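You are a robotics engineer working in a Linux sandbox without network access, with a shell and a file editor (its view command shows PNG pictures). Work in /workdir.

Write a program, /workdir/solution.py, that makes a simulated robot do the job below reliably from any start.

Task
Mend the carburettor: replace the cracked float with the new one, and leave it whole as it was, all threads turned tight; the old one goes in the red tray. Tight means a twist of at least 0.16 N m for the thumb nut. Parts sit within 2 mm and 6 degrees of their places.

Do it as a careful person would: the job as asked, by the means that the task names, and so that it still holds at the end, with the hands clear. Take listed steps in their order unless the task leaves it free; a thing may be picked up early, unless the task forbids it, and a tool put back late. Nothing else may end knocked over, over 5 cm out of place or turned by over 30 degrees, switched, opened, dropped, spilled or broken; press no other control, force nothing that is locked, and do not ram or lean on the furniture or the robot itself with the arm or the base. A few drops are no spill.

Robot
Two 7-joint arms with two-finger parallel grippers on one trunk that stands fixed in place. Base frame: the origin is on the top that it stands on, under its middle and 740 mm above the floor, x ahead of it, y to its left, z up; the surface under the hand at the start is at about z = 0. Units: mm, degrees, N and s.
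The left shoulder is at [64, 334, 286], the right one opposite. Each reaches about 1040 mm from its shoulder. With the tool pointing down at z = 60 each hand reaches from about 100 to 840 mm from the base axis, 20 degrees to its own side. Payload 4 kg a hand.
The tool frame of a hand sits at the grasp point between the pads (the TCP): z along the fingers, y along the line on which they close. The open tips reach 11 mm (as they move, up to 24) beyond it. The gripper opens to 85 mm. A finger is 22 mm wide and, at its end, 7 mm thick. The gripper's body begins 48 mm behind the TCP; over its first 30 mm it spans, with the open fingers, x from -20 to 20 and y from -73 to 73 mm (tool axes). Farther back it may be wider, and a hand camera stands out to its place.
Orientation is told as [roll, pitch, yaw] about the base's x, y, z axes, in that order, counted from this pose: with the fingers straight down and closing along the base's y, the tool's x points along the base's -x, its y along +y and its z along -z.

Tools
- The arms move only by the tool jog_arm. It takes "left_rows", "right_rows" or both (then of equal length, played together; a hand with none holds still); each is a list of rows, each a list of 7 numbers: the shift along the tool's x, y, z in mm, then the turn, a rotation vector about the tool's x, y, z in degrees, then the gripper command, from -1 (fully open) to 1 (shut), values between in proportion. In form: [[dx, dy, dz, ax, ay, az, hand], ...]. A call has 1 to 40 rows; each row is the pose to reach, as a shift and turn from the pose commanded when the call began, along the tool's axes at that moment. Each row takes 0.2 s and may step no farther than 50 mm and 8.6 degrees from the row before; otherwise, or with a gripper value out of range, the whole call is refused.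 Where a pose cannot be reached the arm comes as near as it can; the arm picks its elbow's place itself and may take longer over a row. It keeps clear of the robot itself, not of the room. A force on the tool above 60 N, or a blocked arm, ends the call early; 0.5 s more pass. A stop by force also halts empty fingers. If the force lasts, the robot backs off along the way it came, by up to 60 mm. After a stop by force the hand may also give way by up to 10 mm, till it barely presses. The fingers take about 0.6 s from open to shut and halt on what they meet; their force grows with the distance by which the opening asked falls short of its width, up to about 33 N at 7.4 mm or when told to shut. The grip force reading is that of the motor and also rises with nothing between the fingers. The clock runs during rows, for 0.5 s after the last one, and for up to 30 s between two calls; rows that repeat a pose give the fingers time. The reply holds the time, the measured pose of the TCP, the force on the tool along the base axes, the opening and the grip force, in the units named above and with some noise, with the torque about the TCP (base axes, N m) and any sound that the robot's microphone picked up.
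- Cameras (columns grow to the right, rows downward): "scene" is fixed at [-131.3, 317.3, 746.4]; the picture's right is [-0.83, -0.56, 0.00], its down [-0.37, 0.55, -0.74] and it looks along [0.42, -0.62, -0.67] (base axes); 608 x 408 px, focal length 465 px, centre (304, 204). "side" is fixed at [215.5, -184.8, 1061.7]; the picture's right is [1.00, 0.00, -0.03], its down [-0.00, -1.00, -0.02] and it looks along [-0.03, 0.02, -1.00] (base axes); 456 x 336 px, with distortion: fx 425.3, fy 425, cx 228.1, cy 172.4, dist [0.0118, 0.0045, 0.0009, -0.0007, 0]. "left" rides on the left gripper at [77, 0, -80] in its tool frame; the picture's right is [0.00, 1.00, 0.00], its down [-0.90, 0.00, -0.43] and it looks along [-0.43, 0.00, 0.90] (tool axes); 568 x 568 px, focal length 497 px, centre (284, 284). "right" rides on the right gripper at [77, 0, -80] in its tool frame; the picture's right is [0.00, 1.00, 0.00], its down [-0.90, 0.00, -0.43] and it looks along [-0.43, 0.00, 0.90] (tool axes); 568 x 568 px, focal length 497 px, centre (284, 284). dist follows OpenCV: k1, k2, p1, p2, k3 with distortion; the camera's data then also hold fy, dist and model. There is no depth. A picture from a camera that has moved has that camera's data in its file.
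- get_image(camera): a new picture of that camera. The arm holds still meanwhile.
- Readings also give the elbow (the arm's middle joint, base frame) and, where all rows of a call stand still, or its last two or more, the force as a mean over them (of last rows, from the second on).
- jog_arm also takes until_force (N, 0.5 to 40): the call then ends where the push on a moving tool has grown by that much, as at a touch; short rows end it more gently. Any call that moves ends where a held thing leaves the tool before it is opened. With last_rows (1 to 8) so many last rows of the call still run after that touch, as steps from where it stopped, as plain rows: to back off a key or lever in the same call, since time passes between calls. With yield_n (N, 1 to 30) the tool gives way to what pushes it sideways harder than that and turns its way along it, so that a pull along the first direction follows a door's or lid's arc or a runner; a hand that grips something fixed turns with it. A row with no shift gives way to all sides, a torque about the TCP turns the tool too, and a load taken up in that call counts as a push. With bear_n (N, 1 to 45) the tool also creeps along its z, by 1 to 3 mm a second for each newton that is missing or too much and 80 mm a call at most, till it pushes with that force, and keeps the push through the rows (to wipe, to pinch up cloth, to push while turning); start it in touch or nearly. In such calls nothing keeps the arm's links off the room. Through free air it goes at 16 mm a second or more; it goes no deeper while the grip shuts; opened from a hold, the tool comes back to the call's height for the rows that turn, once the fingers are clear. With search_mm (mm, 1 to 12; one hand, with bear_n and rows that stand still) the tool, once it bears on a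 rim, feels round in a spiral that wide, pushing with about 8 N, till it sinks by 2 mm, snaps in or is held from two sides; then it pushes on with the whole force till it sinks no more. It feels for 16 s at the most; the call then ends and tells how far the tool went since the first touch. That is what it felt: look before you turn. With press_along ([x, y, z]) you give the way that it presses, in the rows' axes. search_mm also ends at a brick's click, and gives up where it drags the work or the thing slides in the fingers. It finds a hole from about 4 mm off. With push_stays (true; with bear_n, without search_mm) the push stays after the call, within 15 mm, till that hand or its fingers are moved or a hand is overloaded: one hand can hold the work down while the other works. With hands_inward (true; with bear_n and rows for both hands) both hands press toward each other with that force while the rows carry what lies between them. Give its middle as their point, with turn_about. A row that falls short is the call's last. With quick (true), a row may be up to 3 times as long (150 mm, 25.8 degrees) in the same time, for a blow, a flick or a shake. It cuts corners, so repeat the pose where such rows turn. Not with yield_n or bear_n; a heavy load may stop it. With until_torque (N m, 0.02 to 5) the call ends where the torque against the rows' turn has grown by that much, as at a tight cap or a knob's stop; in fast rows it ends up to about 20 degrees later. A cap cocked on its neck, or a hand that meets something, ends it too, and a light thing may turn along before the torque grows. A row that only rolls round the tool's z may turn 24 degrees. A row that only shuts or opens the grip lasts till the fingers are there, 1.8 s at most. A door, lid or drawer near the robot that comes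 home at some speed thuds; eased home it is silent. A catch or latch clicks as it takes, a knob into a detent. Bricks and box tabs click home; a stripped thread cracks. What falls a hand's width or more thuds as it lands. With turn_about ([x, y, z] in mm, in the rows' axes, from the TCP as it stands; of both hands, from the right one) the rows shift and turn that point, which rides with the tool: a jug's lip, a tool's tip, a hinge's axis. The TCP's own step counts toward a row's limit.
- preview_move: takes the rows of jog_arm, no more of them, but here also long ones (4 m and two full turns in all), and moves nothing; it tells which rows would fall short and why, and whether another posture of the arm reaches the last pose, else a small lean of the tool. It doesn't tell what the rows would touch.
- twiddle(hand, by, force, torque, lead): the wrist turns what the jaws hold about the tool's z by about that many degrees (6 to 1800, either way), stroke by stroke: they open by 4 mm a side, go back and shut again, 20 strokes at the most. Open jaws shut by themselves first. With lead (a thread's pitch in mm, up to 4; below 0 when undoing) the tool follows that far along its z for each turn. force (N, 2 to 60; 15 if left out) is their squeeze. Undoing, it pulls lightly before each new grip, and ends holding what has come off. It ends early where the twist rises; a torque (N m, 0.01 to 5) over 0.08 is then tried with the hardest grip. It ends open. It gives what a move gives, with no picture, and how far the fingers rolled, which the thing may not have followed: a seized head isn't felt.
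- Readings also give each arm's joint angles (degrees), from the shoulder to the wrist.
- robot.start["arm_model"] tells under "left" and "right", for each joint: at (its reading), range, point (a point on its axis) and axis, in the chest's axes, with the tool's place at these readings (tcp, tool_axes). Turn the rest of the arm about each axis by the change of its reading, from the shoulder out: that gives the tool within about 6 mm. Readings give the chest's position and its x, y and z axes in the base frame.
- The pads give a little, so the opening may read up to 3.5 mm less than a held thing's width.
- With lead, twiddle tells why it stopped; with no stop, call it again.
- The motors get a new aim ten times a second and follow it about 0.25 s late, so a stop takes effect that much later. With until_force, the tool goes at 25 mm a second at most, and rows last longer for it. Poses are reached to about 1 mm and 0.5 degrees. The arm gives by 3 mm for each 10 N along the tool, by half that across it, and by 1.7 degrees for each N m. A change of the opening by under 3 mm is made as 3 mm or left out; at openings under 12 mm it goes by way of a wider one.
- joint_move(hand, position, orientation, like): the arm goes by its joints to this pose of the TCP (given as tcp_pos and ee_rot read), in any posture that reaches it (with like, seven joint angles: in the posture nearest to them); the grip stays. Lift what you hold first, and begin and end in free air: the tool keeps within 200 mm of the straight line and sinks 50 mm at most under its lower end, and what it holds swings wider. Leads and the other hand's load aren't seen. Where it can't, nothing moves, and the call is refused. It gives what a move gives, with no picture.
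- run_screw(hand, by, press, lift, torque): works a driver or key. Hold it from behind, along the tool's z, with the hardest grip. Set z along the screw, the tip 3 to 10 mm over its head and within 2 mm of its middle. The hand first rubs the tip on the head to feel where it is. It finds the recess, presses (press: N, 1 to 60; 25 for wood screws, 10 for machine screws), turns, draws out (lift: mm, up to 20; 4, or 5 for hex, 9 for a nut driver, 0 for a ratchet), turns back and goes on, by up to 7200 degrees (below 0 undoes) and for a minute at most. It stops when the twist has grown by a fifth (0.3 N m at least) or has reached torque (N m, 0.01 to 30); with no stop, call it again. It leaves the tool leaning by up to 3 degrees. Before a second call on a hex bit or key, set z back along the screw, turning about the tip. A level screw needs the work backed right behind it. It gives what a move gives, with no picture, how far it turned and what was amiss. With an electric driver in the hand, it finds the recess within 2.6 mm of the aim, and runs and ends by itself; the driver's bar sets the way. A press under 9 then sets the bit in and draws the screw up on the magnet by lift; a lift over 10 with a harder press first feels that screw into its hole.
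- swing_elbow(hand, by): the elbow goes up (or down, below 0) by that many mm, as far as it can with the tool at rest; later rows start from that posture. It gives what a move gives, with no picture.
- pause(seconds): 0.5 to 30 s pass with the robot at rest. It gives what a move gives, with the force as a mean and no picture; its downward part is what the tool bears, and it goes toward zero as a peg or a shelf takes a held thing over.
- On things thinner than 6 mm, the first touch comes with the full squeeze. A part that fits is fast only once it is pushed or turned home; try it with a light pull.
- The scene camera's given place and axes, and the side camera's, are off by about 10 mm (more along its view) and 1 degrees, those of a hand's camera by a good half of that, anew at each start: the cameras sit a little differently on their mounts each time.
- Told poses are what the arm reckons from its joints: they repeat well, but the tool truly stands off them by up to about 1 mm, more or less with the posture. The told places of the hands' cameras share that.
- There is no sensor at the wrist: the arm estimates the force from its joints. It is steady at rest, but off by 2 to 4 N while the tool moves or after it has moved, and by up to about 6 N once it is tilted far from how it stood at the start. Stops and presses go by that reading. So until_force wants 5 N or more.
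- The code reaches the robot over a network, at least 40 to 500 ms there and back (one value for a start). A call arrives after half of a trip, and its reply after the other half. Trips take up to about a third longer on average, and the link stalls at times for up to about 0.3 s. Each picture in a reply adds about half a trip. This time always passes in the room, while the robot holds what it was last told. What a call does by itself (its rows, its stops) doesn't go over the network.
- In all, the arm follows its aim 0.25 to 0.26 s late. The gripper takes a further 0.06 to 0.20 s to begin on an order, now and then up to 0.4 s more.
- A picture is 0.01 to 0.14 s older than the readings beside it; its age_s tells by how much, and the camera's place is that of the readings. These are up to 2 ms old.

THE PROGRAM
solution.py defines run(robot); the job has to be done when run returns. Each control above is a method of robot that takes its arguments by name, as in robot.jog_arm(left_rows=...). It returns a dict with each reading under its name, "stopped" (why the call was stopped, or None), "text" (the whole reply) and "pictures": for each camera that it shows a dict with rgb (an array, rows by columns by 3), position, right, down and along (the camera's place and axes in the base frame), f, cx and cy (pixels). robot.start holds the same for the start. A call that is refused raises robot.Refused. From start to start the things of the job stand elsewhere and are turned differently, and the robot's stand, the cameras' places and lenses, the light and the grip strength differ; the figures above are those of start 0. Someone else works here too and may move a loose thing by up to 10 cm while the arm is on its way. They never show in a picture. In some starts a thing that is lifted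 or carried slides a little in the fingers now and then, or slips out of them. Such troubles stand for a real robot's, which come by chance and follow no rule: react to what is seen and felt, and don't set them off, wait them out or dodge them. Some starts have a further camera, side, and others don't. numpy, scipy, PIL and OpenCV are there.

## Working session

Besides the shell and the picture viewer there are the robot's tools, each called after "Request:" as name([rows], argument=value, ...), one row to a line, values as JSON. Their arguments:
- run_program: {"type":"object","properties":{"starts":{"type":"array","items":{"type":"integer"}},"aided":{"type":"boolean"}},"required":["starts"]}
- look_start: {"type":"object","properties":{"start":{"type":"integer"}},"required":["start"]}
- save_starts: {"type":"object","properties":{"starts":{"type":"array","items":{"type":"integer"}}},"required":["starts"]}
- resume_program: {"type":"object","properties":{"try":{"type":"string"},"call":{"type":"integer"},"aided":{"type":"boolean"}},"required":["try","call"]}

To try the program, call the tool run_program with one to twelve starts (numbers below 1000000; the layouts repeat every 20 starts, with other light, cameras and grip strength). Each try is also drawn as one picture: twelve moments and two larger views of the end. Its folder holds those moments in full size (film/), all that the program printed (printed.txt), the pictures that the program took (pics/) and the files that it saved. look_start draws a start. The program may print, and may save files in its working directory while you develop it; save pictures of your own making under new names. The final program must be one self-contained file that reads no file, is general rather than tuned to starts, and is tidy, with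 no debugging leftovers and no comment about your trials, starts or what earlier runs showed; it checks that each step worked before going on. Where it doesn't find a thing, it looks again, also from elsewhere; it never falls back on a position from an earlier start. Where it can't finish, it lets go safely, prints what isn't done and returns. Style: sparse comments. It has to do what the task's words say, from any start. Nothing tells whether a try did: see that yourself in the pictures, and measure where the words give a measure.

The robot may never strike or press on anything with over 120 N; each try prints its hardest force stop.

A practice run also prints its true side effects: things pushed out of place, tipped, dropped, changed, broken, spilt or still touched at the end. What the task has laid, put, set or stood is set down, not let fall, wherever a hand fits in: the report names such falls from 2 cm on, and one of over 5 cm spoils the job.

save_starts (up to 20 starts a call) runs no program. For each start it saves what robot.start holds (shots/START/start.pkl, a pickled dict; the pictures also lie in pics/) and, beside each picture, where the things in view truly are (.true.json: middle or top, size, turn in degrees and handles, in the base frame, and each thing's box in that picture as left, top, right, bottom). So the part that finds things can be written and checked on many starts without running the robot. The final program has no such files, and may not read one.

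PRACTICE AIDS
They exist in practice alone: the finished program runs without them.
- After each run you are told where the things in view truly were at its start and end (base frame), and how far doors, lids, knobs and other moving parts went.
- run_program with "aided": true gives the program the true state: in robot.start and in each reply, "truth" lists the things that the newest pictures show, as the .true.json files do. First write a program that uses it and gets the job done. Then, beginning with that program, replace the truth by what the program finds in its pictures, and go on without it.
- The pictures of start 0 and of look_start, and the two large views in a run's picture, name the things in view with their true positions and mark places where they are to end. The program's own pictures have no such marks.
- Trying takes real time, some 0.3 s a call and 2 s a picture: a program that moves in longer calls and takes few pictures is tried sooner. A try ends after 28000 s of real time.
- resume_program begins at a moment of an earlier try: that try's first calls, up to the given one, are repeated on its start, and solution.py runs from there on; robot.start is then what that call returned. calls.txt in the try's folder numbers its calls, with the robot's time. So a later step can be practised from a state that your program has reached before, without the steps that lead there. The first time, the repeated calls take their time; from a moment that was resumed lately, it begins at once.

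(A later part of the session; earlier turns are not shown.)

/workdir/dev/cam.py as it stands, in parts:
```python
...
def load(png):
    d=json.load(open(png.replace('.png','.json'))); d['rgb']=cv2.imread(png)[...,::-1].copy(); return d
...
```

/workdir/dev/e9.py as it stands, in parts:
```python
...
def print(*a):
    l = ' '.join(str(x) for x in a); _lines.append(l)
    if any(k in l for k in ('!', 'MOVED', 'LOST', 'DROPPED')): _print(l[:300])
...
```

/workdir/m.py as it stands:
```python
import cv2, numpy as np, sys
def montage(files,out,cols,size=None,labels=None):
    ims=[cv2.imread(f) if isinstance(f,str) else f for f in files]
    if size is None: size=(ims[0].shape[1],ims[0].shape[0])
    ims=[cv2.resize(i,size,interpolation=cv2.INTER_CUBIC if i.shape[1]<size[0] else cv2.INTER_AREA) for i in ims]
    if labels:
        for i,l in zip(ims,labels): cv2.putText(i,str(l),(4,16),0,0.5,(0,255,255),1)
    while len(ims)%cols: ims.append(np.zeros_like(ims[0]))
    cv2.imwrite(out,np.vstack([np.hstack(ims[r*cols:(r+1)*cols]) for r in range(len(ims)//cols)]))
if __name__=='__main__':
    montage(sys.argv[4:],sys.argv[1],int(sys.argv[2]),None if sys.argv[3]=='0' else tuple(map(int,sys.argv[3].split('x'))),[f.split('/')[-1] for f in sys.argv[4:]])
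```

View /workdir/start0/pics/000_scene.png

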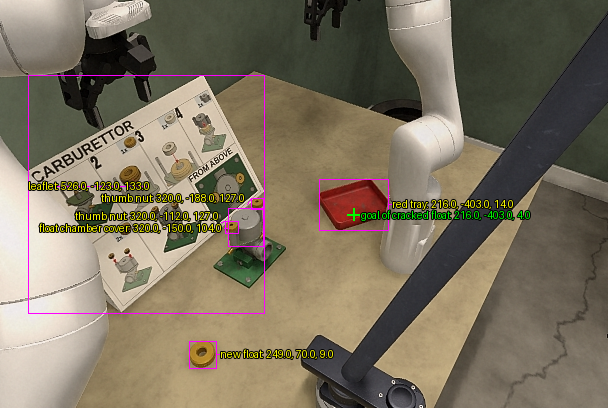

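```bash
cd /workdir && cat dev/base2.py dev/e4.py dev/e5.py dev/e6.py; for r in 008 009 010 011; do echo == $r; cut -c1-260 runs/${r}_start0/printed.txt | head -70; done
```

```text
import numpy as np, cv2, json, pickle, time
from scipy.spatial.transform import Rotation as Rot
R0=np.diag([-1.,1,-1])
def rpy(r): return Rot.from_euler('xyz',r,degrees=True).as_matrix()@R0
def down(yaw): return rpy([0,0,yaw])
def rv(a): return Rot.from_rotvec(a,degrees=True).as_matrix()
def extra(o):
    known=('left_','right_','chest','t:','right joints allow','left joints allow')
    return ' | '.join(l for l in o['text'].split('\n') if not l.startswith(known))
class Arm:
    def __init__(s,robot,side,shared):
        s.r=robot; s.side=side; s.sh=shared; s.g=-1.0; s.sync()
    def sync(s): s.cp=s.p; s.cR=s.R
    def get(s,k): return s.sh['last'][s.side+'_'+k]
    @property
    def p(s): return np.array(s.get('tcp_pos'))
    @property
    def R(s): return rpy(s.get('ee_rot'))
    def call(s,name,**kw):
        o=getattr(s.r,name)(**kw); s.sh['last']={**s.sh['last'],**o}; s.o=o; return o
    def jog(s,rows,**kw):
        o=s.call('jog_arm',**{s.side+'_rows':[[float(x) for x in r] for r in rows]},**kw)
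        s.cp=s.cp+s.cR@np.array(rows[-1][:3]); s.cR=s.cR@rv(rows[-1][3:6])
        if o['stopped'] or 'bear_n' in kw or 'out of reach' in o['text']: s.sync()
        return o
    def move(s,p=None,R=None,step=40,g=None,hold=0,astep=8,**kw):
        if g is not None: s.g=g
        p=s.cp if p is None else np.array(p,float); R=s.cR if R is None else R
        d=s.cR.T@(p-s.cp); a=Rot.from_matrix(s.cR.T@R).as_rotvec(degrees=True)
        n=int(max(1,np.ceil(np.linalg.norm(d)/step),np.ceil(np.linalg.norm(a)/astep)))
        rows=[[*(d*k/n),*(a*k/n),s.g] for k in range(1,n+1)]
        rows+= [rows[-1]]*hold
        return s.jog(rows,**kw)
    def roll(s,a,dz=0,astep=23.9,**kw):
        n=int(np.ceil(abs(a)/astep))
        return s.jog([[0,0,dz*k/n,0,0,a*k/n,s.g] for k in range(1,n+1)],**kw)
    def grip(s,w,n=1):
        s.g=float(np.clip(1-2*w/85,-1,1)); return s.jog([[0,0,0,0,0,0,s.g]]*n)
    def show(s,tag=''):
        o=s.sh['last']
        print(tag,'t',o['t'],s.get('tcp_pos'),s.get('ee_rot'),'err',np.round(s.p-s.cp,1),'F',s.get('wrist_force'),'T',s.get('wrist_torque'),'w',s.get('width'),s.get('finger_force'),'J',[round(j) for j in s.get('joint angles')],'|',extra(s.o))
    def pic(s,cam=None):
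        cam=cam or s.side
        return s.call('get_image',camera=cam)['pictures'][cam]
def things(o,name):
    return [t for t in o['truth'] if t['name']==name]
def ptruth(o,skip=('leaflet','red tray')):
    print('    TRUTH','; '.join(f"{x['name']} {x.get('centre')} {x['size']} y{x['yaw']} t{x.get('tilt')}" for x in o.get('truth') or [] if x['name'] not in skip))
def run(robot):
    sh={'last':robot.start}
    if 'right_tcp_pos' not in robot.start: sh['last']={**robot.start,**robot.pause(seconds=0.5)}
    A=Arm(robot,'right',sh); A.o=sh['last']
    print(A.p)
    A.move([320,-150,160],down(90),g=1-2*38/85)
    A.move([320,-150,128.5],step=10); A.show(); A.pic()
    A.grip(0); A.show('ring'); A.pic()
    A.move([320,-150,140],step=2,until_force=30); A.show('up'); A.move([320,-150,170]); A.pic(); ptruth(sh['last'])
    A.move([370,-260,170]); A.move([370,-260,35]); A.move([370,-260,15],step=2,until_force=6); A.show('down')
    A.grip(40); A.move([370,-260,60]); A.pic(); ptruth(sh['last']); A.move([370,-260,170])
    A.move([320,-150,160],down(90),g=1-2*58/85); A.pic()
    A.move([320,-150,110],step=10); A.show(); A.pic()
    A.grip(0); A.show('float'); A.pic()
    A.move([320,-150,150],step=4,until_force=30); A.show('up'); A.move([320,-150,180]); A.pic(); ptruth(sh['last'])
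    A.move([380,-360,180],down(130)); A.move([380,-360,40]); A.move([380,-360,15],step=2,until_force=6); A.show('down')
    A.grip(56); A.move([380,-360,60]); A.pic(); ptruth(sh['last']); A.move([380,-360,170])
    A.move([320,-150,160],down(90),g=-1); A.pic()
    A.move([320,-150,150],down(180),g=-1); A.pic()
    A.move([350,-150,150],down(180),g=-1); A.pic()
    A.move([290,-150,150],down(180),g=-1); A.pic()
    A.move([320,-150,170],down(180),g=-1)
    A.move([310,-150,150],Rot.from_euler('z',180,degrees=True).as_matrix()@rpy([0,-30,0]),g=-1); A.show(); A.pic()
    A.move([320,-150,170],down(180),g=-1)
def pick(A,xy,z,w,yaw):
    A.move([*A.cp[:2],190]); A.move([*xy,190],down(yaw),g=1-2*w/85); A.move([*xy,z+30]); A.move([*xy,z],step=15); A.grip(0); A.show('picked'); A.pic()
    A.move([*xy,190])
def tests(A,xy,ztop,zend,offs,name):
    for dx,dy in offs:
        A.move([xy[0]+dx,xy[1]+dy,ztop]); 
        A.move([xy[0]+dx,xy[1]+dy,zend],step=2,until_force=8,); A.show(f'{name} off {dx},{dy}')
        A.move([*A.cp[:2],ztop],step=10)
def run(robot):
    sh={'last':robot.start}
    A=Arm(robot,'right',sh); A.o=sh['last']
    offs=[(1,0),(2,0),(3,0),(0,1),(0,2),(0,3),(0,0)]
    pick(A,(249,70),26,60,90)
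    A.move([320,-150,190]); tests(A,(320,-150),146,107,offs,'float')
    A.move([320,-150,107],step=2,until_force=6); A.show(); A.grip(56); A.move([320,-150,160]); A.pic(); ptruth(sh['last'])
    pick(A,(371,-260),24.5,40,90)
    A.move([320,-150,190]); tests(A,(320,-150),143,127,offs,'ring')
    A.move([320,-150,127],step=2,until_force=6); A.show(); A.grip(40); A.move([320,-150,160]); A.pic(); ptruth(sh['last'])
    pick(A,(302,-20),38,75,90)
    A.move([320,-150,190]); A.pic(); tests(A,(320,-150),172,119,offs,'cover')
    A.move([320,-150,119],step=2,until_force=8); A.show(); A.grip(75); A.move([320,-150,170]); A.pic(); ptruth(sh['last'])
    pick(A,(200,-100),26.5,34,180)
    A.move([320,-112,190]); A.pic(); tests(A,(320,-112),160,148,offs,'nut')
    A.pic(); ptruth(sh['last'])
def run(robot):
    sh={'last':robot.start}
    A=Arm(robot,'right',sh); A.o=sh['last']; A.g=1
    A.move([320,-112,160],down(180)); A.roll(-140); A.show()
    A.move([320,-112,148],step=2,until_force=6); A.show('seat')
    A.jog([[0,0,0.7,0,0,0,1]]*3); A.show('press')
    A.roll(240,dz=0.67); A.show('turn'); A.pic(); ptruth(sh['last'])
    A.jog([[0,0,-2,0,0,0,1]]*3); A.show('pull')
    A.jog([[0,0,2,0,0,0,1]]*1); A.show('ret')
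    for i in range(11):
        A.grip(31); A.roll(-240); A.grip(0); A.show('shut')
        o=A.roll(240,dz=0.67 if i else 0,until_torque=0.15); A.show('turn %d'%i)
        if o['stopped']: break
    A.call('pause',seconds=1); A.show('pause')
    A.pic(); ptruth(sh['last'])
    A.grip(31); A.show('open')
    A.call('pause',seconds=1); A.show('pause')
    A.grip(0);
    A.call('pause',seconds=1); A.show('pause')
    A.pic(); ptruth(sh['last'])
== 008
picked t 333.7 [248.7, 69.6, 26.3] [0.0, 0.0, 90.0] err [-0.3 -0.4  0.3] F [1.6, 1.7, 1.8] T [-0.11, 0.03, 0.45] w 43.7 32.4 J [63, 41, -2, 107, 3, 32, -157] | 
float off 1,0 t 344.5 [320.2, -149.1, 110.3] [0.0, -0.1, 90.0] err [0. 0. 0.] F [0.9, 0.5, 1.3] T [-0.03, 0.19, 0.15] w 43.7 32.7 J [38, 20, 5, 127, -3, 34, -121] | stopped in row 20 (right hand): the force on the tool changed by as much as was asked; the comm
float off 2,0 t 350.2 [321.9, -150.4, 129.8] [0.2, 0.0, 90.0] err [0. 0. 0.] F [-1.1, 0.9, 3.1] T [-0.02, 0.0, 0.23] w 43.7 33.0 J [38, 17, 5, 125, -3, 38, -121] | stopped in row 11 (right hand): the force on the tool changed by as much as was asked; the comma
float off 3,0 t 354.4 [323.5, -150.3, 131.1] [0.1, 0.0, 90.0] err [0. 0. 0.] F [0.1, 0.3, 1.8] T [-0.03, -0.08, 0.29] w 43.7 32.6 J [38, 17, 5, 125, -3, 38, -121] | stopped in row 10 (right hand): the force on the tool changed by as much as was asked; the comm
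float off 0,1 t 360.9 [320.3, -149.1, 110.3] [0.0, 0.0, 90.0] err [0. 0. 0.] F [1.2, 1.0, 1.5] T [-0.06, 0.19, 0.41] w 43.7 32.5 J [39, 20, 5, 127, -3, 34, -121] | stopped in row 20 (right hand): the force on the tool changed by as much as was asked; the comma
float off 0,2 t 367.6 [320.1, -149.1, 110.6] [0.1, 0.0, 89.9] err [0. 0. 0.] F [0.0, 0.3, 2.1] T [0.15, -0.08, 0.24] w 43.7 33.1 J [39, 20, 5, 127, -3, 34, -121] | stopped in row 20 (right hand): the force on the tool changed by as much as was asked; the comma
float off 0,3 t 372.4 [319.9, -146.2, 131.2] [0.1, 0.0, 90.0] err [0. 0. 0.] F [1.0, 2.4, 0.5] T [-0.23, 0.05, 0.29] w 43.7 33.4 J [40, 17, 6, 125, -3, 38, -122] | stopped in row 10 (right hand): the force on the tool changed by as much as was asked; the comma
float off 0,0 t 378.8 [320.2, -149.4, 110.1] [0.0, 0.0, 90.0] err [0. 0. 0.] F [-1.3, 1.3, 1.6] T [-0.08, -0.26, 0.28] w 43.7 32.5 J [39, 20, 6, 127, -4, 34, -121] | stopped in row 20 (right hand): the force on the tool changed by as much as was asked; the com
 t 384.9 [319.6, -150.4, 110.2] [0.1, 0.0, 90.0] err [0. 0. 0.] F [0.1, 1.1, 1.2] T [-0.1, -0.26, 0.12] w 43.7 33.0 J [39, 20, 6, 127, -4, 34, -120] | stopped in row 20 (right hand): the force on the tool changed by as much as was asked; the commanded pose now
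    TRUTH new float [320.0, -150.0, 93.0] [44.0, 44.0, 18.0] y170.0 t0; baffle ring [370.0, -260.0, 5.0] [27.0, 27.0, 9.0] y-90.0 t0; float chamber cover [302.0, -20.0, 20.0] [92.0, 56.0, 40.0] y-90.0 t0; thumb nut [200.0, -100.0, 7.0] [23.0, 23.0, 14.0] y-76.
picked t 392.6 [371.4, -260.3, 24.8] [-0.2, 0.1, 90.0] err [ 0.4 -0.3  0.3] F [0.6, 1.1, 1.4] T [-0.1, 0.06, 0.34] w 26.9 32.5 J [18, 33, 7, 131, -13, 16, -89] | 
ring off 1,0 t 400.3 [320.0, -150.3, 129.8] [-0.2, 0.1, 90.0] err [0. 0. 0.] F [-0.7, 1.4, 1.2] T [-0.18, -0.19, 0.24] w 26.9 32.5 J [41, 17, 8, 126, -4, 38, -120] | stopped in row 8 (right hand): the force on the tool changed by as much as was asked; the comm
ring off 2,0 t 403.6 [323.5, -149.4, 138.3] [-0.2, 0.1, 90.0] err [0. 0. 0.] F [0.9, 1.2, 0.7] T [-0.03, -0.05, 0.21] w 26.9 32.2 J [42, 16, 9, 124, -3, 40, -120] | stopped in row 5 (right hand): the force on the tool changed by as much as was asked; the comma
ring off 3,0 t 406.8 [322.6, -149.8, 138.3] [-0.2, 0.1, 90.0] err [0. 0. 0.] F [0.9, 1.4, 0.3] T [-0.24, -0.03, 0.29] w 26.9 32.7 J [42, 16, 9, 124, -3, 40, -120] | stopped in row 5 (right hand): the force on the tool changed by as much as was asked; the comma
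ring off 0,1 t 410.7 [319.9, -150.1, 129.7] [-0.2, 0.1, 90.0] err [0. 0. 0.] F [0.0, 0.2, -0.1] T [-0.05, -0.1, 0.11] w 26.9 32.4 J [42, 17, 8, 126, -4, 38, -120] | stopped in row 8 (right hand): the force on the tool changed by as much as was asked; the comma
ring off 0,2 t 414.1 [320.2, -146.6, 138.4] [-0.2, 0.1, 90.0] err [0. 0. 0.] F [-0.2, 1.5, 0.4] T [-0.07, -0.16, 0.21] w 26.9 33.0 J [42, 16, 9, 124, -3, 40, -121] | stopped in row 5 (right hand): the force on the tool changed by as much as was asked; the comm
ring off 0,3 t 417.1 [320.0, -147.0, 138.0] [-0.2, 0.1, 90.0] err [0. 0. 0.] F [-0.2, 0.4, 1.3] T [-0.01, -0.03, 0.13] w 26.9 32.7 J [42, 16, 9, 124, -3, 40, -121] | stopped in row 5 (right hand): the force on the tool changed by as much as was asked; the comm
ring off 0,0 t 421.0 [319.7, -150.1, 129.7] [-0.2, 0.1, 90.0] err [0. 0. 0.] F [0.5, -0.2, 1.5] T [0.19, -0.06, 0.05] w 26.9 32.7 J [42, 17, 9, 126, -4, 38, -120] | stopped in row 8 (right hand): the force on the tool changed by as much as was asked; the comma
 t 424.5 [319.7, -150.2, 129.8] [-0.2, 0.1, 90.0] err [0. 0. 0.] F [-0.2, 0.5, 1.8] T [-0.1, 0.02, 0.26] w 26.9 32.9 J [42, 17, 9, 126, -4, 38, -120] | stopped in row 9 (right hand): the force on the tool changed by as much as was asked; the commanded pose now
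    TRUTH new float [320.0, -150.0, 93.0] [44.0, 44.0, 18.0] y170.0 t0; baffle ring [320.0, -150.0, 110.0] [27.0, 27.0, 9.0] y-90.0 t0; float chamber cover [302.0, -20.0, 20.0] [92.0, 56.0, 40.0] y-90.0 t0; thumb nut [200.0, -100.0, 7.0] [23.0, 23.0, 14.0] y-7
picked t 432.5 [302.3, -20.7, 37.7] [0.1, -0.1, 90.0] err [ 0.3 -0.7 -0.3] F [0.6, 0.4, 1.0] T [-0.16, 0.05, 0.26] w 55.6 32.7 J [54, 36, 4, 116, -5, 28, -137] | 
cover off 1,0 t 443.9 [320.8, -150.0, 121.8] [0.1, -0.1, 90.0] err [0. 0. 0.] F [0.1, 0.7, 2.3] T [-0.38, 0.13, 0.22] w 55.6 33.3 J [42, 18, 10, 126, -6, 36, -118] | stopped in row 27 (right hand): the force on the tool changed by as much as was asked; the com
cover off 2,0 t 448.1 [323.0, -150.1, 167.6] [0.1, -0.1, 90.0] err [0. 0. 0.] F [0.1, 0.2, 1.4] T [-0.13, -0.06, 0.15] w 55.6 32.9 J [43, 13, 11, 122, -4, 46, -120] | stopped in row 5 (right hand): the force on the tool changed by as much as was asked; the com
cover off 3,0 t 451.3 [322.3, -150.4, 167.0] [0.2, -0.1, 90.0] err [0. 0. 0.] F [-0.3, 0.6, -0.5] T [0.08, -0.03, 0.23] w 55.6 32.8 J [43, 13, 11, 122, -4, 46, -120] | stopped in row 6 (right hand): the force on the tool changed by as much as was asked; the co
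cover off 0,1 t 454.9 [320.1, -149.6, 165.1] [0.2, 0.2, 89.9] err [0. 0. 0.] F [-0.8, -1.9, 1.1] T [0.07, -0.07, 0.05] w 55.6 32.7 J [44, 13, 11, 122, -3, 46, -121] | stopped in row 7 (right hand): the force on the tool changed by as much as was asked; the com
cover off 0,2 t 458.8 [320.0, -147.0, 167.5] [0.1, 0.0, 90.0] err [0. 0. 0.] F [1.1, 1.8, 0.7] T [-0.08, 0.11, 0.21] w 55.6 32.4 J [44, 13, 11, 122, -3, 46, -121] | stopped in row 6 (right hand): the force on the tool changed by as much as was asked; the comma
cover off 0,3 t 461.9 [319.8, -148.3, 166.3] [0.1, -0.1, 90.0] err [0. 0. 0.] F [-0.1, -0.2, 1.3] T [-0.07, -0.12, 0.37] w 55.6 32.7 J [44, 13, 11, 122, -4, 46, -121] | stopped in row 5 (right hand): the force on the tool changed by as much as was asked; the c
cover off 0,0 t 469.4 [320.5, -149.3, 121.6] [0.1, -0.1, 90.0] err [0.5 0.7 2.6] F [-0.1, -0.3, 6.0] T [-0.1, -0.03, 0.29] w 55.6 32.4 J [42, 18, 10, 126, -6, 36, -118] | 
 t 477.4 [320.3, -149.5, 121.5] [0.1, -0.1, 90.0] err [0. 0. 0.] F [0.3, 0.9, 0.4] T [0.02, 0.0, 0.31] w 55.6 32.6 J [42, 18, 10, 126, -6, 36, -118] | stopped in row 27 (right hand): the force on the tool changed by as much as was asked; the commanded pose now
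    TRUTH new float [320.0, -150.0, 93.0] [44.0, 44.0, 18.0] y170.0 t0; baffle ring [320.0, -150.0, 110.0] [27.0, 27.0, 9.0] y-90.0 t0; float chamber cover [321.0, -149.0, 104.0] [92.0, 56.0, 40.0] y-90.0 t0; thumb nut [200.0, -100.0, 7.0] [23.0, 23.0, 14.0] y
picked t 486.9 [199.8, -99.9, 26.1] [0.1, 0.1, 179.9] err [-0.2  0.1 -0.4] F [-1.1, 2.3, 1.7] T [-0.29, -0.17, 0.16] w 22.9 32.8 J [57, 31, -2, 139, 8, 10, -67] | 
nut off 1,0 t 494.1 [321.8, -111.1, 156.0] [0.1, 0.1, 179.9] err [0. 0. 0.] F [0.9, 0.8, 0.8] T [-0.06, -0.05, 0.22] w 22.9 32.7 J [38, 17, -2, 119, 1, 45, -41] | stopped in row 6 (right hand): the force on the tool changed by as much as was asked; the command
nut off 2,0 t 497.2 [322.2, -112.1, 155.9] [0.1, 0.1, 179.9] err [0. 0. 0.] F [1.1, 2.1, 0.6] T [-0.36, -0.01, 0.24] w 22.9 32.5 J [38, 17, -2, 119, 1, 45, -41] | stopped in row 5 (right hand): the force on the tool changed by as much as was asked; the command
nut off 3,0 t 500.3 [322.8, -111.7, 156.0] [0.1, 0.1, 179.9] err [0. 0. 0.] F [0.2, 1.9, 0.9] T [-0.02, -0.1, 0.13] w 22.9 33.4 J [38, 17, -2, 119, 1, 45, -41] | stopped in row 5 (right hand): the force on the tool changed by as much as was asked; the commande
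nut off 0,1 t 503.7 [319.9, -111.9, 152.1] [0.1, 0.1, 179.9] err [0. 0. 0.] F [1.7, 2.1, 1.9] T [-0.32, 0.08, 0.26] w 22.9 32.7 J [38, 17, -2, 119, 1, 44, -41] | stopped in row 6 (right hand): the force on the tool changed by as much as was asked; the commande
< truncated lines 153-174 >
... -112.0, 132.0] [23.0, 23.0, 14.0]
== 010
turn 0 t 560.1 [320.1, -112.3, 151.9] [-0.1, -0.1, 99.9] err [ 0.3 -0.4  0.4] F [0.8, -1.1, 1.8] T [0.03, -0.05, 0.15] w 22.9 33.4 J [95, 38, 83, 121, -44, 62, -69] | 
   open t 561.1 [320.2, -112.2, 151.9] [-0.1, -0.1, 100.0] err [ 0.4 -0.3  0.4] F [1.6, 1.6, 0.4] T [-0.1, 0.09, 0.21] w 30.9 0.0 J [95, 38, 83, 121, -44, 62, -69] | 
turn 1 t 568.2 [320.0, -112.7, 150.7] [-0.1, -0.3, 99.8] err [ 0.2 -0.8 -0.3] F [1.2, -4.6, -0.6] T [-0.13, 0.08, 0.33] w 22.9 32.3 J [95, 38, 84, 122, -45, 62, -68] | 
   open t 570.4 [319.9, -112.5, 150.8] [-0.1, -0.3, 99.3] err [ 0.1 -0.6 -0.2] F [0.3, 1.7, 1.3] T [-0.14, 0.05, 0.24] w 31.5 0.1 J [95, 38, 84, 122, -45, 62, -69] | 
turn 2 t 577.5 [319.9, -112.1, 150.0] [-0.1, -0.1, 99.8] err [ 0.1 -0.2 -0.4] F [1.1, -3.0, 0.8] T [-0.11, 0.04, 0.06] w 22.9 33.3 J [95, 39, 84, 121, -45, 62, -68] | 
   open t 578.9 [319.8, -112.0, 150.0] [-0.1, -0.1, 100.3] err [ 0.  -0.1 -0.4] F [-0.2, 0.6, 0.5] T [-0.15, -0.34, 0.02] w 30.9 0.2 J [95, 38, 83, 121, -45, 62, -68] | 
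turn 3 t 585.9 [319.7, -111.9, 149.9] [-0.1, -0.1, 99.7] err [-0.1  0.   0. ] F [0.6, -2.5, 0.2] T [-0.19, -0.14, 0.29] w 22.9 32.9 J [95, 39, 84, 121, -45, 62, -69] | 
   open t 587.3 [319.6, -111.7, 149.8] [-0.1, -0.1, 99.8] err [-0.2  0.2 -0.1] F [0.7, 0.9, 2.8] T [0.0, 0.02, 0.16] w 31.5 0.1 J [95, 39, 84, 121, -45, 62, -69] | 
turn 4 t 594.4 [319.9, -111.7, 149.2] [-0.1, -0.2, 99.7] err [ 0.1  0.2 -0.1] F [2.2, -1.5, 0.3] T [-0.16, 0.03, 0.14] w 22.9 32.9 J [95, 39, 84, 122, -45, 62, -68] | 
   open t 595.3 [319.8, -111.4, 149.2] [-0.1, -0.2, 100.1] err [ 0.   0.5 -0.1] F [0.9, 1.8, 0.4] T [-0.22, -0.01, 0.1] w 31.5 0.1 J [95, 39, 84, 122, -45, 62, -68] | 
turn 5 t 602.4 [319.8, -111.9, 148.5] [-0.1, -0.2, 99.8] err [ 0.   0.  -0.3] F [2.0, -2.9, -0.7] T [-0.15, 0.06, 0.2] w 22.5 33.0 J [95, 39, 84, 122, -45, 62, -68] | 
   open t 603.7 [319.7, -111.6, 148.5] [-0.1, -0.2, 99.9] err [-0.1  0.3 -0.3] F [0.4, -0.1, 1.5] T [0.05, -0.05, 0.09] w 31.5 0.1 J [95, 39, 83, 122, -45, 62, -68] | 
turn 6 t 610.7 [320.0, -112.1, 148.1] [-0.1, -0.3, 99.6] err [ 0.2 -0.2 -0.1] F [0.7, -2.5, 1.5] T [-0.12, -0.08, 0.13] w 22.5 32.2 J [95, 39, 84, 122, -46, 62, -68] | 
   open t 611.7 [319.9, -111.8, 148.1] [-0.1, -0.3, 100.0] err [ 0.1  0.1 -0.1] F [1.0, 0.6, 1.8] T [-0.09, 0.07, -0.03] w 31.5 0.1 J [95, 39, 84, 122, -45, 62, -68] | 
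turn 7 t 618.9 [319.7, -111.7, 147.2] [0.0, 0.0, 99.6] err [-0.1  0.2 -0.5] F [1.1, -3.3, -0.1] T [0.06, -0.18, 0.42] w 22.9 33.0 J [95, 40, 84, 122, -46, 62, -68] | 
   open t 620.3 [319.6, -111.5, 147.2] [0.0, 0.0, 99.6] err [-0.2  0.4 -0.5] F [2.1, 1.5, 0.4] T [-0.11, 0.19, 0.31] w 31.5 0.0 J [95, 39, 83, 122, -45, 62, -68] | 
    TRUTH float chamber cover [321.0, -149.0, 104.0] [92.0, 56.0, 40.0] y-90.0 t0; thumb nut [320.0, -112.0, 127.0] [23.0, 23.0, 14.0] y90.0 t0; thumb nut [203.0, -158.0, 7.0] [23.0, 23.0, 14.0] y-79.0 t0; cracked float [380.0, -360.0, 9.0] [44.0, 44.0, 18.0] 
MARK
shut t 624.5 [320.1, -112.3, 147.5] [-0.1, 0.1, -59.9] err [ 0.3 -0.4 -0.2] F [0.6, 0.1, 0.7] T [0.06, 0.14, 0.16] w 22.9 32.7 J [-8, 35, -68, 118, 40, 55, 37] | 
turn 0 0 t 625.2 [320.0, -112.2, 147.3] [-0.1, 0.1, -69.9] err [ 0.2 -0.3 -0.3] F [0.4, 0.3, 1.5] T [-0.1, -0.19, 0.16] w 22.9 32.4 J [-6, 33, -66, 118, 38, 53, 30] | 
turn 0 1 t 625.9 [320.0, -112.2, 147.3] [-0.1, 0.1, -79.8] err [ 0.2 -0.3 -0.3] F [1.2, -0.3, -0.6] T [0.0, -0.14, 0.24] w 22.9 32.5 J [-5, 32, -63, 118, 36, 52, 22] | 
turn 0 2 t 626.7 [320.0, -112.2, 147.3] [-0.1, 0.1, -89.4] err [ 0.2 -0.3 -0.3] F [1.1, 0.7, 0.3] T [0.09, -0.04, 0.41] w 22.9 32.9 J [-4, 30, -60, 118, 34, 51, 15] | 
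turn 0 3 t 627.5 [320.0, -112.0, 147.2] [-0.2, 0.1, -99.6] err [ 0.2 -0.1 -0.3] F [1.3, 0.4, 0.8] T [0.04, 0.06, 0.24] w 22.9 32.7 J [-2, 29, -57, 118, 31, 50, 8] | 
turn 0 4 t 628.2 [320.0, -111.9, 147.1] [-0.2, 0.1, -109.5] err [ 0.2  0.  -0.4] F [1.3, 0.4, 1.5] T [-0.15, 0.13, 0.52] w 22.5 33.1 J [0, 27, -54, 118, 29, 48, 0] | 
turn 0 5 t 629.0 [320.3, -111.7, 147.1] [-0.2, 0.1, -119.6] err [ 0.5  0.2 -0.4] F [1.4, 1.5, -0.1] T [-0.14, 0.05, 0.43] w 22.9 32.6 J [1, 26, -52, 118, 28, 48, -9] | 
turn 0 6 t 629.7 [320.4, -111.8, 147.0] [-0.2, 0.1, -129.6] err [ 0.6  0.1 -0.5] F [0.1, 1.5, 0.4] T [-0.11, -0.2, 0.24] w 22.9 32.3 J [3, 25, -49, 119, 26, 47, -16] | 
turn 0 7 t 630.4 [320.5, -111.8, 146.9] [-0.2, 0.2, -139.7] err [ 0.7  0.1 -0.5] F [4.0, 1.8, 1.1] T [-0.11, 0.13, 0.37] w 22.9 32.5 J [5, 24, -46, 119, 24, 46, -24] | 
turn 0 8 t 631.2 [319.6, -112.3, 146.8] [-0.2, -0.3, -149.4] err [-0.2 -0.4 -0.6] F [-0.1, 0.1, -0.1] T [-0.07, -0.05, 0.47] w 22.9 32.6 J [7, 24, -43, 119, 22, 46, -32] | 
turn 0 9 t 631.9 [320.3, -111.7, 146.9] [-0.3, 0.2, -159.6] err [ 0.5  0.2 -0.5] F [0.6, -0.4, 1.2] T [0.1, -0.05, 0.51] w 22.9 32.4 J [9, 22, -40, 119, 20, 45, -40] | 
turn 0 10 t 632.7 [320.4, -111.8, 146.8] [-0.2, -0.1, -169.5] err [ 0.6  0.1 -0.6] F [1.6, 0.5, 0.7] T [-0.18, 0.05, 0.35] w 22.9 32.7 J [11, 22, -37, 119, 18, 45, -48] | 
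turn 0 11 t 634.2 [320.0, -111.9, 146.9] [-0.2, -0.1, -179.9] err [ 0.2  0.  -0.4] F [-0.6, 0.3, 1.3] T [-0.05, 0.03, 0.45] w 22.5 32.6 J [13, 21, -34, 119, 16, 44, -57] | 
turn 0 12 t 634.9 [320.2, -111.9, 147.1] [-0.2, -0.1, 170.7] err [ 0.4  0.  -0.2] F [0.2, 1.6, 0.2] T [-0.2, -0.15, 0.46] w 22.9 33.0 J [15, 21, -31, 119, 15, 44, -65] | 
turn 0 13 t 635.7 [320.2, -112.0, 147.3] [-0.2, -0.2, 160.6] err [ 0.4 -0.1  0. ] F [0.7, 0.4, -0.8] T [0.01, -0.1, 0.36] w 22.5 32.6 J [16, 20, -30, 119, 14, 44, -74] | 
turn 0 14 t 636.4 [320.2, -112.0, 147.4] [-0.1, -0.2, 150.6] err [ 0.4 -0.1  0.2] F [1.5, 1.1, 0.6] T [-0.12, 0.08, 0.48] w 22.9 32.4 J [18, 20, -27, 119, 13, 44, -82] | 
turn 0 15 t 637.2 [320.2, -112.4, 147.5] [-0.1, -0.1, 140.3] err [ 0.4 -0.5  0.3] F [1.6, -1.0, 0.2] T [-0.11, -0.26, 0.22] w 22.9 33.1 J [20, 19, -24, 119, 11, 44, -92] | 
turn 0 16 t 637.9 [319.9, -112.1, 147.6] [-0.1, -0.1, 130.6] err [ 0.1 -0.2  0.4] F [-1.0, 0.7, -0.5] T [-0.1, -0.1, 0.26] w 22.9 32.8 J [22, 19, -22, 119, 10, 43, -100] | 
turn 0 17 t 638.7 [319.9, -112.1, 147.6] [-0.1, -0.1, 120.4] err [ 0.1 -0.2  0.4] F [-0.2, 1.0, 1.5] T [-0.15, -0.15, 0.45] w 22.9 32.3 J [24, 19, -19, 119, 9, 43, -109] | 
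turn 0 18 t 639.4 [319.9, -112.1, 147.6] [-0.1, -0.1, 110.5] err [ 0.1 -0.2  0.5] F [1.6, 1.8, 0.3] T [-0.04, 0.28, 0.38] w 22.9 33.0 J [26, 18, -17, 120, 7, 43, -117] | 
turn 0 19 t 640.2 [320.0, -112.2, 147.6] [-0.1, -0.1, 100.5] err [ 0.2 -0.3  0.5] F [0.8, 0.2, 1.5] T [-0.05, -0.09, 0.4] w 22.9 32.2 J [28, 18, -14, 120, 6, 43, -126] | 
    TRUTH float chamber cover [321.0, -149.0, 104.0] [92.0, 56.0, 40.0] y-90.0 t0; thumb nut [320.0, -112.0, 127.0] [23.0, 23.0, 14.0] y57.0 t0; thumb nut [203.0, -158.0, 7.0] [23.0, 23.0, 14.0] y-79.0 t0; cracked float [380.0, -360.0, 9.0] [44.0, 44.0, 18.0] 
   open t 642.5 [320.0, -111.9, 146.8] [-0.1, -0.1, 99.9] err [ 0.2  0.  -0.3] F [0.2, 0.7, 0.6] T [0.05, 0.05, 0.23] w 30.9 0.0 J [29, 18, -14, 120, 6, 43, -126] | 
shut t 647.3 [319.9, -111.9, 147.3] [-0.2, 0.0, -60.0] err [0.1 0.  0.2] F [0.8, 1.7, 0.7] T [-0.05, -0.13, 0.3] w 22.9 33.5 J [-11, 48, -85, 118, 53, 68, 23] | 
turn 1 0 t 648.1 [319.8, -111.6, 147.2] [-0.2, 0.0, -69.3] err [0.  0.3 0.1] F [0.5, 2.3, 0.4] T [-0.18, 0.02, 0.5] w 22.9 32.6 J [-11, 46, -82, 118, 52, 66, 15] | 
turn 1 1 t 648.8 [319.9, -111.5, 147.1] [-0.2, 0.0, -79.7] err [0.1 0.4 0.1] F [0.6, 1.3, 1.2] T [-0.06, -0.01, 0.41] w 22.9 32.8 J [-11, 45, -80, 118, 50, 64, 7] | 
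turn 1 2 t 649.6 [320.0, -111.6, 147.0] [-0.2, -0.1, -89.5] err [ 0.2  0.3 -0. ] F [0.3, 2.5, 1.1] T [-0.21, 0.0, 0.54] w 22.5 33.3 J [-10, 42, -78, 118, 48, 62, -1] | 
turn 1 3 t 650.3 [320.1, -111.7, 146.9] [-0.2, 0.0, -99.4] err [ 0.3  0.2 -0.1] F [1.5, 0.2, 0.6] T [0.05, 0.01, 0.33] w 22.9 32.7 J [-10, 41, -76, 118, 47, 60, -9] | 
turn 1 4 t 651.1 [320.2, -111.7, 146.8] [-0.2, 0.0, -109.6] err [ 0.4  0.2 -0.2] F [1.1, 1.3, -0.1] T [-0.23, 0.04, 0.28] w 22.9 32.5 J [-9, 39, -73, 118, 44, 58, -17] | 
turn 1 5 t 651.8 [320.2, -111.8, 146.8] [-0.2, 0.0, -119.6] err [ 0.4  0.1 -0.1] F [4.5, 2.3, 0.8] T [0.11, -0.09, 0.45] w 22.9 32.7 J [-9, 37, -71, 118, 43, 57, -25] | 
turn 1 6 t 653.3 [320.0, -112.2, 146.8] [-0.2, 0.0, -129.8] err [ 0.2 -0.3 -0.1] F [0.5, 1.2, 0.4] T [0.03, -0.06, 0.31] w 22.9 33.6 J [-8, 35, -68, 118, 40, 55, -32] | 
turn 1 7 t 654.0 [320.1, -112.1, 146.9] [-0.3, 0.0, -139.4] err [ 0.3 -0.2  0. ] F [1.5, 1.4, 1.2] T [-0.07, -0.04, 0.41] w 22.9 33.2 J [-6, 33, -65, 118, 38, 53, -39] | 
turn 1 8 t 654.8 [320.0, -112.2, 147.0] [-0.3, -0.1, -149.5] err [ 0.2 -0.3  0.1] F [2.0, 0.7, -0.1] T [0.01, 0.14, 0.27] w 22.9 32.6 J [-6, 32, -63, 118, 36, 52, -47] | 
turn 1 9 t 655.5 [319.9, -112.3, 147.1] [-0.3, -0.1, -159.2] err [ 0.1 -0.4  0.3] F [1.1, 1.3, 0.0] T [0.06, 0.09, 0.54] w 22.5 32.8 J [-4, 30, -60, 118, 34, 51, -55] | 
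turn 1 10 t 656.3 [319.9, -112.3, 147.3] [-0.2, -0.1, -169.5] err [ 0.1 -0.4  0.5] F [0.0, 0.7, 0.5] T [-0.2, -0.2, 0.38] w 22.9 32.6 J [-3, 29, -58, 118, 32, 50, -63] | 
turn 1 11 t 657.1 [320.0, -112.0, 147.3] [-0.2, -0.1, -179.4] err [ 0.2 -0.1  0.5] F [0.2, 0.5, -0.3] T [-0.08, 0.08, 0.32] w 22.5 32.5 J [-1, 28, -55, 118, 30, 49, -70] | 
turn 1 12 t 657.8 [320.0, -112.0, 147.4] [-0.3, -0.2, 170.6] err [ 0.2 -0.1  0.7] F [0.8, 0.2, 1.0] T [-0.14, -0.1, 0.6] w 22.9 33.0 J [1, 26, -52, 119, 28, 48, -78] | 
turn 1 13 t 658.6 [319.8, -111.9, 147.5] [-0.2, -0.2, 160.3] err [0.  0.  0.8] F [-0.1, 1.3, 0.7] T [-0.05, -0.14, 0.47] w 22.9 32.5 J [3, 25, -48, 119, 25, 47, -86] | 
turn 1 14 t 660.0 [320.1, -112.0, 147.7] [-0.1, -0.2, 150.5] err [ 0.3 -0.1  1. ] F [0.7, 0.5, 1.1] T [-0.34, -0.12, 0.25] w 22.9 33.2 J [4, 24, -47, 119, 24, 47, -95] | 
turn 1 15 t 660.8 [319.9, -111.9, 147.4] [-0.1, -0.2, 140.3] err [0.1 0.  0.7] F [2.4, -0.1, 0.6] T [-0.1, 0.06, 0.3] w 22.9 33.2 J [6, 23, -43, 119, 22, 46, -103] | 
turn 1 16 t 661.6 [319.7, -111.6, 147.3] [-0.1, -0.2, 130.4] err [-0.1  0.3  0.7] F [1.0, 0.5, 0.5] T [-0.04, -0.08, 0.24] w 22.9 33.2 J [8, 22, -40, 119, 20, 45, -111] | 
turn 1 17 t 662.3 [319.7, -111.3, 147.4] [-0.1, -0.2, 120.5] err [-0.1  0.6  0.8] F [0.7, 0.6, 1.3] T [-0.06, -0.03, 0.3] w 22.9 32.9 J [11, 22, -37, 119, 18, 45, -119] | 
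turn 1 18 t 663.0 [319.7, -111.1, 147.3] [-0.1, -0.2, 110.6] err [-0.1  0.8  0.7] F [0.8, -0.4, 1.0] T [0.06, 0.15, 0.58] w 22.5 32.6 J [12, 21, -36, 119, 18, 44, -128] | 
turn 1 19 t 663.8 [319.9, -111.3, 147.2] [-0.1, -0.2, 100.4] err [0.1 0.6 0.7] F [1.4, 0.8, 1.0] T [0.0, 0.18, 0.42] w 22.9 32.8 J [14, 21, -33, 119, 16, 44, -136] | 
    TRUTH float chamber cover [320.0, -149.0, 104.0] [92.0, 56.0, 40.0] y-90.0 t0; thumb nut [320.0, -112.0, 127.0] [23.0, 23.0, 14.0] y55.0 t0; thumb nut [203.0, -158.0, 7.0] [23.0, 23.0, 14.0] y-79.0 t0; cracked float [380.0, -360.0, 9.0] [44.0, 44.0, 18.0] 
   open t 665.3 [319.9, -111.3, 147.2] [-0.1, -0.2, 100.2] err [0.1 0.6 0.7] F [1.1, 0.5, 0.1] T [0.0, 0.14, 0.19] w 30.9 0.1 J [14, 21, -32, 119, 16, 44, -136] | 
shut t 669.8 [319.9, -111.4, 147.2] [-0.2, -0.1, -59.9] err [0.1 0.5 0.7] F [1.5, 2.7, 0.1] T [-0.21, -0.12, -0.02] w 22.9 32.7 J [-10, 63, -99, 118, 62, 85, 11] | 
turn 2 0 t 670.6 [319.7, -110.8, 147.1] [-0.1, -0.1, -69.5] err [-0.1  1.1  0.6] F [1.6, 1.2, 0.5] T [0.03, -0.08, 0.62] w 22.5 33.0 J [-10, 61, -97, 118, 61, 82, 3] | 
turn 2 1 t 671.3 [320.0, -111.3, 147.1] [-0.1, 0.0, -79.4] err [0.2 0.6 0.6] F [1.7, 1.2, 0.9] T [0.04, 0.18, 0.35] w 22.9 32.7 J [-11, 60, -96, 118, 61, 81, -6] | 
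turn 2 2 t 672.1 [320.1, -111.2, 147.0] [-0.1, -0.1, -89.7] err [0.3 0.7 0.5] F [1.6, 1.8, 0.4] T [0.01, 0.05, 0.33] w 22.5 32.3 J [-11, 58, -94, 118, 59, 78, -15] | 
turn 2 3 t 672.8 [320.1, -111.4, 146.9] [-0.1, 0.1, -99.8] err [0.3 0.5 0.5] F [2.8, 2.6, 1.3] T [0.12, 0.04, 0.3] w 22.9 32.4 J [-11, 56, -92, 118, 59, 76, -24] | 
turn 2 4 t 673.6 [320.0, -111.9, 146.9] [-0.1, 0.0, -109.5] err [0.2 0.  0.5] F [2.4, 1.8, 1.4] T [-0.06, 0.23, 0.35] w 22.9 32.5 J [-11, 54, -90, 118, 57, 74, -32] | 
== 011
([320.0, -112.0, 127.0], 90.0)
tw 0.1 t 637.6 [319.6, -112.3, 146.4] [0.1, 0.2, -140.5] err [-0.3 -0.4 -0.4] F [1.3, 1.1, 0.2] T [-0.06, 0.02, 0.15] w 34.4 0.0 J [6, 24, -45, 119, 24, 46, -25] | fingers rolled: 22.0 | strokes: 2 | stopped: the twist at the wrist rose to the torque asked for
([320.0, -112.0, 127.0], 70.0)
tw 0.16 t 649.2 [320.0, -112.2, 146.2] [0.1, 0.2, -154.2] err [ 0.4  0.1 -0.2] F [0.0, 1.0, 0.1] T [0.01, 0.04, 0.19] w 34.4 0.1 J [9, 23, -40, 119, 20, 45, -36] | fingers rolled: 2.0 | strokes: 2 | stopped: the twist at the wrist rose to the torque asked for
([320.0, -112.0, 127.0], 60.0)
tw 0.2 t 660.6 [319.9, -112.2, 146.2] [0.1, 0.2, -154.0] err [-0.1  0.   0. ] F [1.7, 2.3, -0.2] T [-0.21, 0.14, 0.36] w 34.4 0.0 J [9, 22, -39, 119, 20, 45, -35] | fingers rolled: 0.0 | strokes: 2 | stopped: the twist at the wrist rose to the torque asked for
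([320.0, -112.0, 127.0], 59.0)
tw 0.25 t 668.7 [319.8, -112.4, 145.8] [-0.2, -0.1, 86.2] err [-0.1 -0.2 -0.4] F [0.4, -0.6, -0.7] T [0.15, -0.06, 0.28] w 34.4 0.0 J [42, 17, 2, 120, -1, 42, -133] | fingers rolled: 120.0 | strokes: 2
([320.0, -112.0, 127.0], 58.0)
tw 0.35 t 687.7 [319.0, -111.2, 144.3] [0.0, -0.1, 86.5] err [-0.8  1.2 -1.5] F [0.5, 1.3, 1.7] T [-0.07, 0.26, 0.12] w 34.4 0.1 J [85, 26, 60, 122, -30, 49, -100] | fingers rolled: 120.0 | strokes: 3
([320.0, -112.0, 127.0], 56.0)
tw 0.6 t 706.9 [319.7, -112.8, 144.2] [0.0, -0.3, 86.5] err [ 0.7 -1.6 -0.1] F [1.2, 1.6, 0.9] T [-0.16, 0.14, 0.25] w 34.4 0.1 J [84, 26, 60, 122, -30, 49, -100] | fingers rolled: 120.0 | strokes: 3
([320.0, -112.0, 127.0], 55.0)
 t 719.6 [320.5, -112.0, 146.7] [0.0, -0.3, -159.7] err [ 0.6 -0.1 -0.1] F [0.6, -0.3, 1.8] T [-0.19, 0.21, 0.19] w 22.5 32.8 J [62, 19, 28, 120, -13, 44, -5] | 
z 146.8 T 0.06 0.62 0.19 0.27 ([320.0, -112.0, 127.0], 55.0)
 t 729.0 [320.7, -111.6, 147.3] [-0.1, 0.3, -159.6] err [0.8 0.3 0.5] F [3.1, 0.5, 4.7] T [0.03, 0.1, 0.15] w 22.5 32.8 J [78, 22, 50, 121, -23, 46, 6] | 
z 146.8 fast T 0.24 0.23 0.15 0.28 ([320.0, -112.0, 127.0], 55.0)
 t 741.2 [319.9, -112.1, 144.4] [0.0, -0.2, -159.8] err [ 0.  -0.2 -0.9] F [0.4, 1.0, -2.1] T [0.17, -0.3, 0.37] w 22.5 33.0 J [76, 22, 48, 121, -23, 46, 6] | 
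z 145.3 T 0.38 0.25 0.37 0.29 ([320.0, -112.0, 127.0], 54.0)
 t 751.2 [318.6, -112.7, 144.5] [0.0, -0.3, -159.8] err [-1.3 -0.8 -0.8] F [-0.7, -0.7, 0.3] T [-0.27, 0.08, 0.54] w 22.5 32.4 J [89, 30, 68, 122, -35, 53, 20] | 
z 145.3 fast T 0.25 0.48 0.54 0.31 ([320.0, -112.0, 127.0], 54.0)
 t 762.8 [320.3, -111.7, 148.7] [0.2, -0.1, -159.7] err [0.4 0.2 0.2] F [1.4, -0.1, 1.3] T [0.19, 0.18, 0.25] w 22.5 32.7 J [89, 29, 68, 121, -34, 53, 18] | 
z 148.5 T 0.24 0.46 0.25 0.22 ([320.0, -112.0, 127.0], 54.0)
 t 772.2 [318.7, -112.5, 149.0] [0.1, -0.4, -160.0] err [-1.2 -0.6  0.5] F [-1.7, -1.6, 2.7] T [0.05, 0.25, 0.32] w 22.5 32.6 J [95, 40, 84, 121, -45, 63, 32] | 
z 148.5 fast T 0.51 0.46 0.32 0.24 ([320.0, -112.0, 127.0], 53.0)
```

```bash
cd /workdir && ls runs/004_start0/pics runs/005_start0/pics runs/006_start0/pics runs/007_start0/pics | head -150; python - <<'E'
import pickle
D=pickle.load(open('runs/013_start31/log.pkl','rb'))
for t in D['start']['truth']: print(t)
print(D['log'][3]['out']['text'])
E
```

```text
runs/004_start0/pics:
000_left.json
000_left.png
000_right.json
000_right.png
000_scene.json
000_scene.png
000_side.json
000_side.png
007_right.json
007_right.png
010_right.json
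010_right.png
011_scene.json
011_scene.png
013_right.json
013_right.png
016_right.json
016_right.png
019_right.json
019_right.png
022_right.json
022_right.png
025_right.json
025_right.png
028_right.json
028_right.png
031_right.json
031_right.png
034_right.json
034_right.png
035_scene.json
035_scene.png

runs/005_start0/pics:
000_left.json
000_left.png
000_right.json
000_right.png
000_scene.json
000_scene.png
000_side.json
000_side.png
066_right.json
066_right.png
069_right.json
069_right.png
076_right.json
076_right.png
135_right.json
135_right.png
137_right.json
137_right.png
144_right.json
144_right.png
147_right.json
147_right.png
149_right.json
149_right.png
151_right.json
151_right.png
153_right.json
153_right.png
156_right.json
156_right.png
157_scene.json
157_scene.png
163_right.json
163_right.png
166_right.json
166_right.png
168_right.json
168_right.png
171_right.json
171_right.png
172_scene.json
172_scene.png

runs/006_start0/pics:
172_right.json
172_right.png
175_right.json
175_right.png
177_right.json
177_right.png
180_right.json
180_right.png
187_right.json
187_right.png
190_right.json
190_right.png
192_right.json
192_right.png
194_right.json
194_right.png
197_right.json
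197_right.png

runs/007_start0/pics:
173_right.json
173_right.png
176_right.json
176_right.png
178_right.json
178_right.png
181_right.json
181_right.png
188_right.json
188_right.png
191_right.json
191_right.png
193_right.json
193_right.png
195_right.json
195_right.png
198_right.json
198_right.png
205_right.json
205_right.png
208_right.json
208_right.png
210_right.json
210_right.png
212_right.json
212_right.png
214_right.json
214_right.png
217_right.json
217_right.png
{'name': 'new float', 'centre': [715.0, 145.0, 9.0], 'size': [44.0, 44.0, 18.0], 'yaw': 83.0, 'tilt': 0, 'foot_top_z': [0.0, 18.0]}
{'name': 'float chamber cover', 'centre': [550.0, -20.0, 104.0], 'size': [92.0, 56.0, 40.0], 'yaw': 180.0, 'tilt': 0, 'foot_top_z': [84.0, 124.0]}
{'name': 'thumb nut', 'centre': [588.0, -20.0, 127.0], 'size': [23.0, 23.0, 14.0], 'yaw': 180.0, 'tilt': 0, 'foot_top_z': [120.0, 134.0]}
{'name': 'thumb nut', 'centre': [512.0, -20.0, 127.0], 'size': [23.0, 23.0, 14.0], 'yaw': 180.0, 'tilt': 0, 'foot_top_z': [120.0, 134.0]}
{'name': 'red tray', 'top': [300.0, -113.0, 4.0], 'size': [132.0, 102.0], 'yaw': 161.0, 'centre': [300.0, -113.0, 4.0]}
{'name': 'leaflet', 'centre': [647.0, -285.0, 133.0], 'size': [420.0, 193.0, 265.0], 'yaw': -175.0, 'tilt': 0, 'foot_top_z': [0.0, 265.0]}
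{'name': 'red tray', 'centre': [300.0, -113.0, 14.0], 'size': [140.0, 110.0, 28.0], 'yaw': 161.0, 'tilt': 0, 'foot_top_z': [0.0, 28.0]}
taken
```

```bash
cd /workdir && python m.py /tmp/m1.png 4 426x426 runs/006_start0/pics/17[2-7]_right.png runs/006_start0/pics/1[89]*_right.png runs/007_start0/pics/19[158]_right.png && python m.py /tmp/m2.png 4 426x426 runs/005_start0/pics/1[3-7]*_right.png
```

```text
(no output)
```

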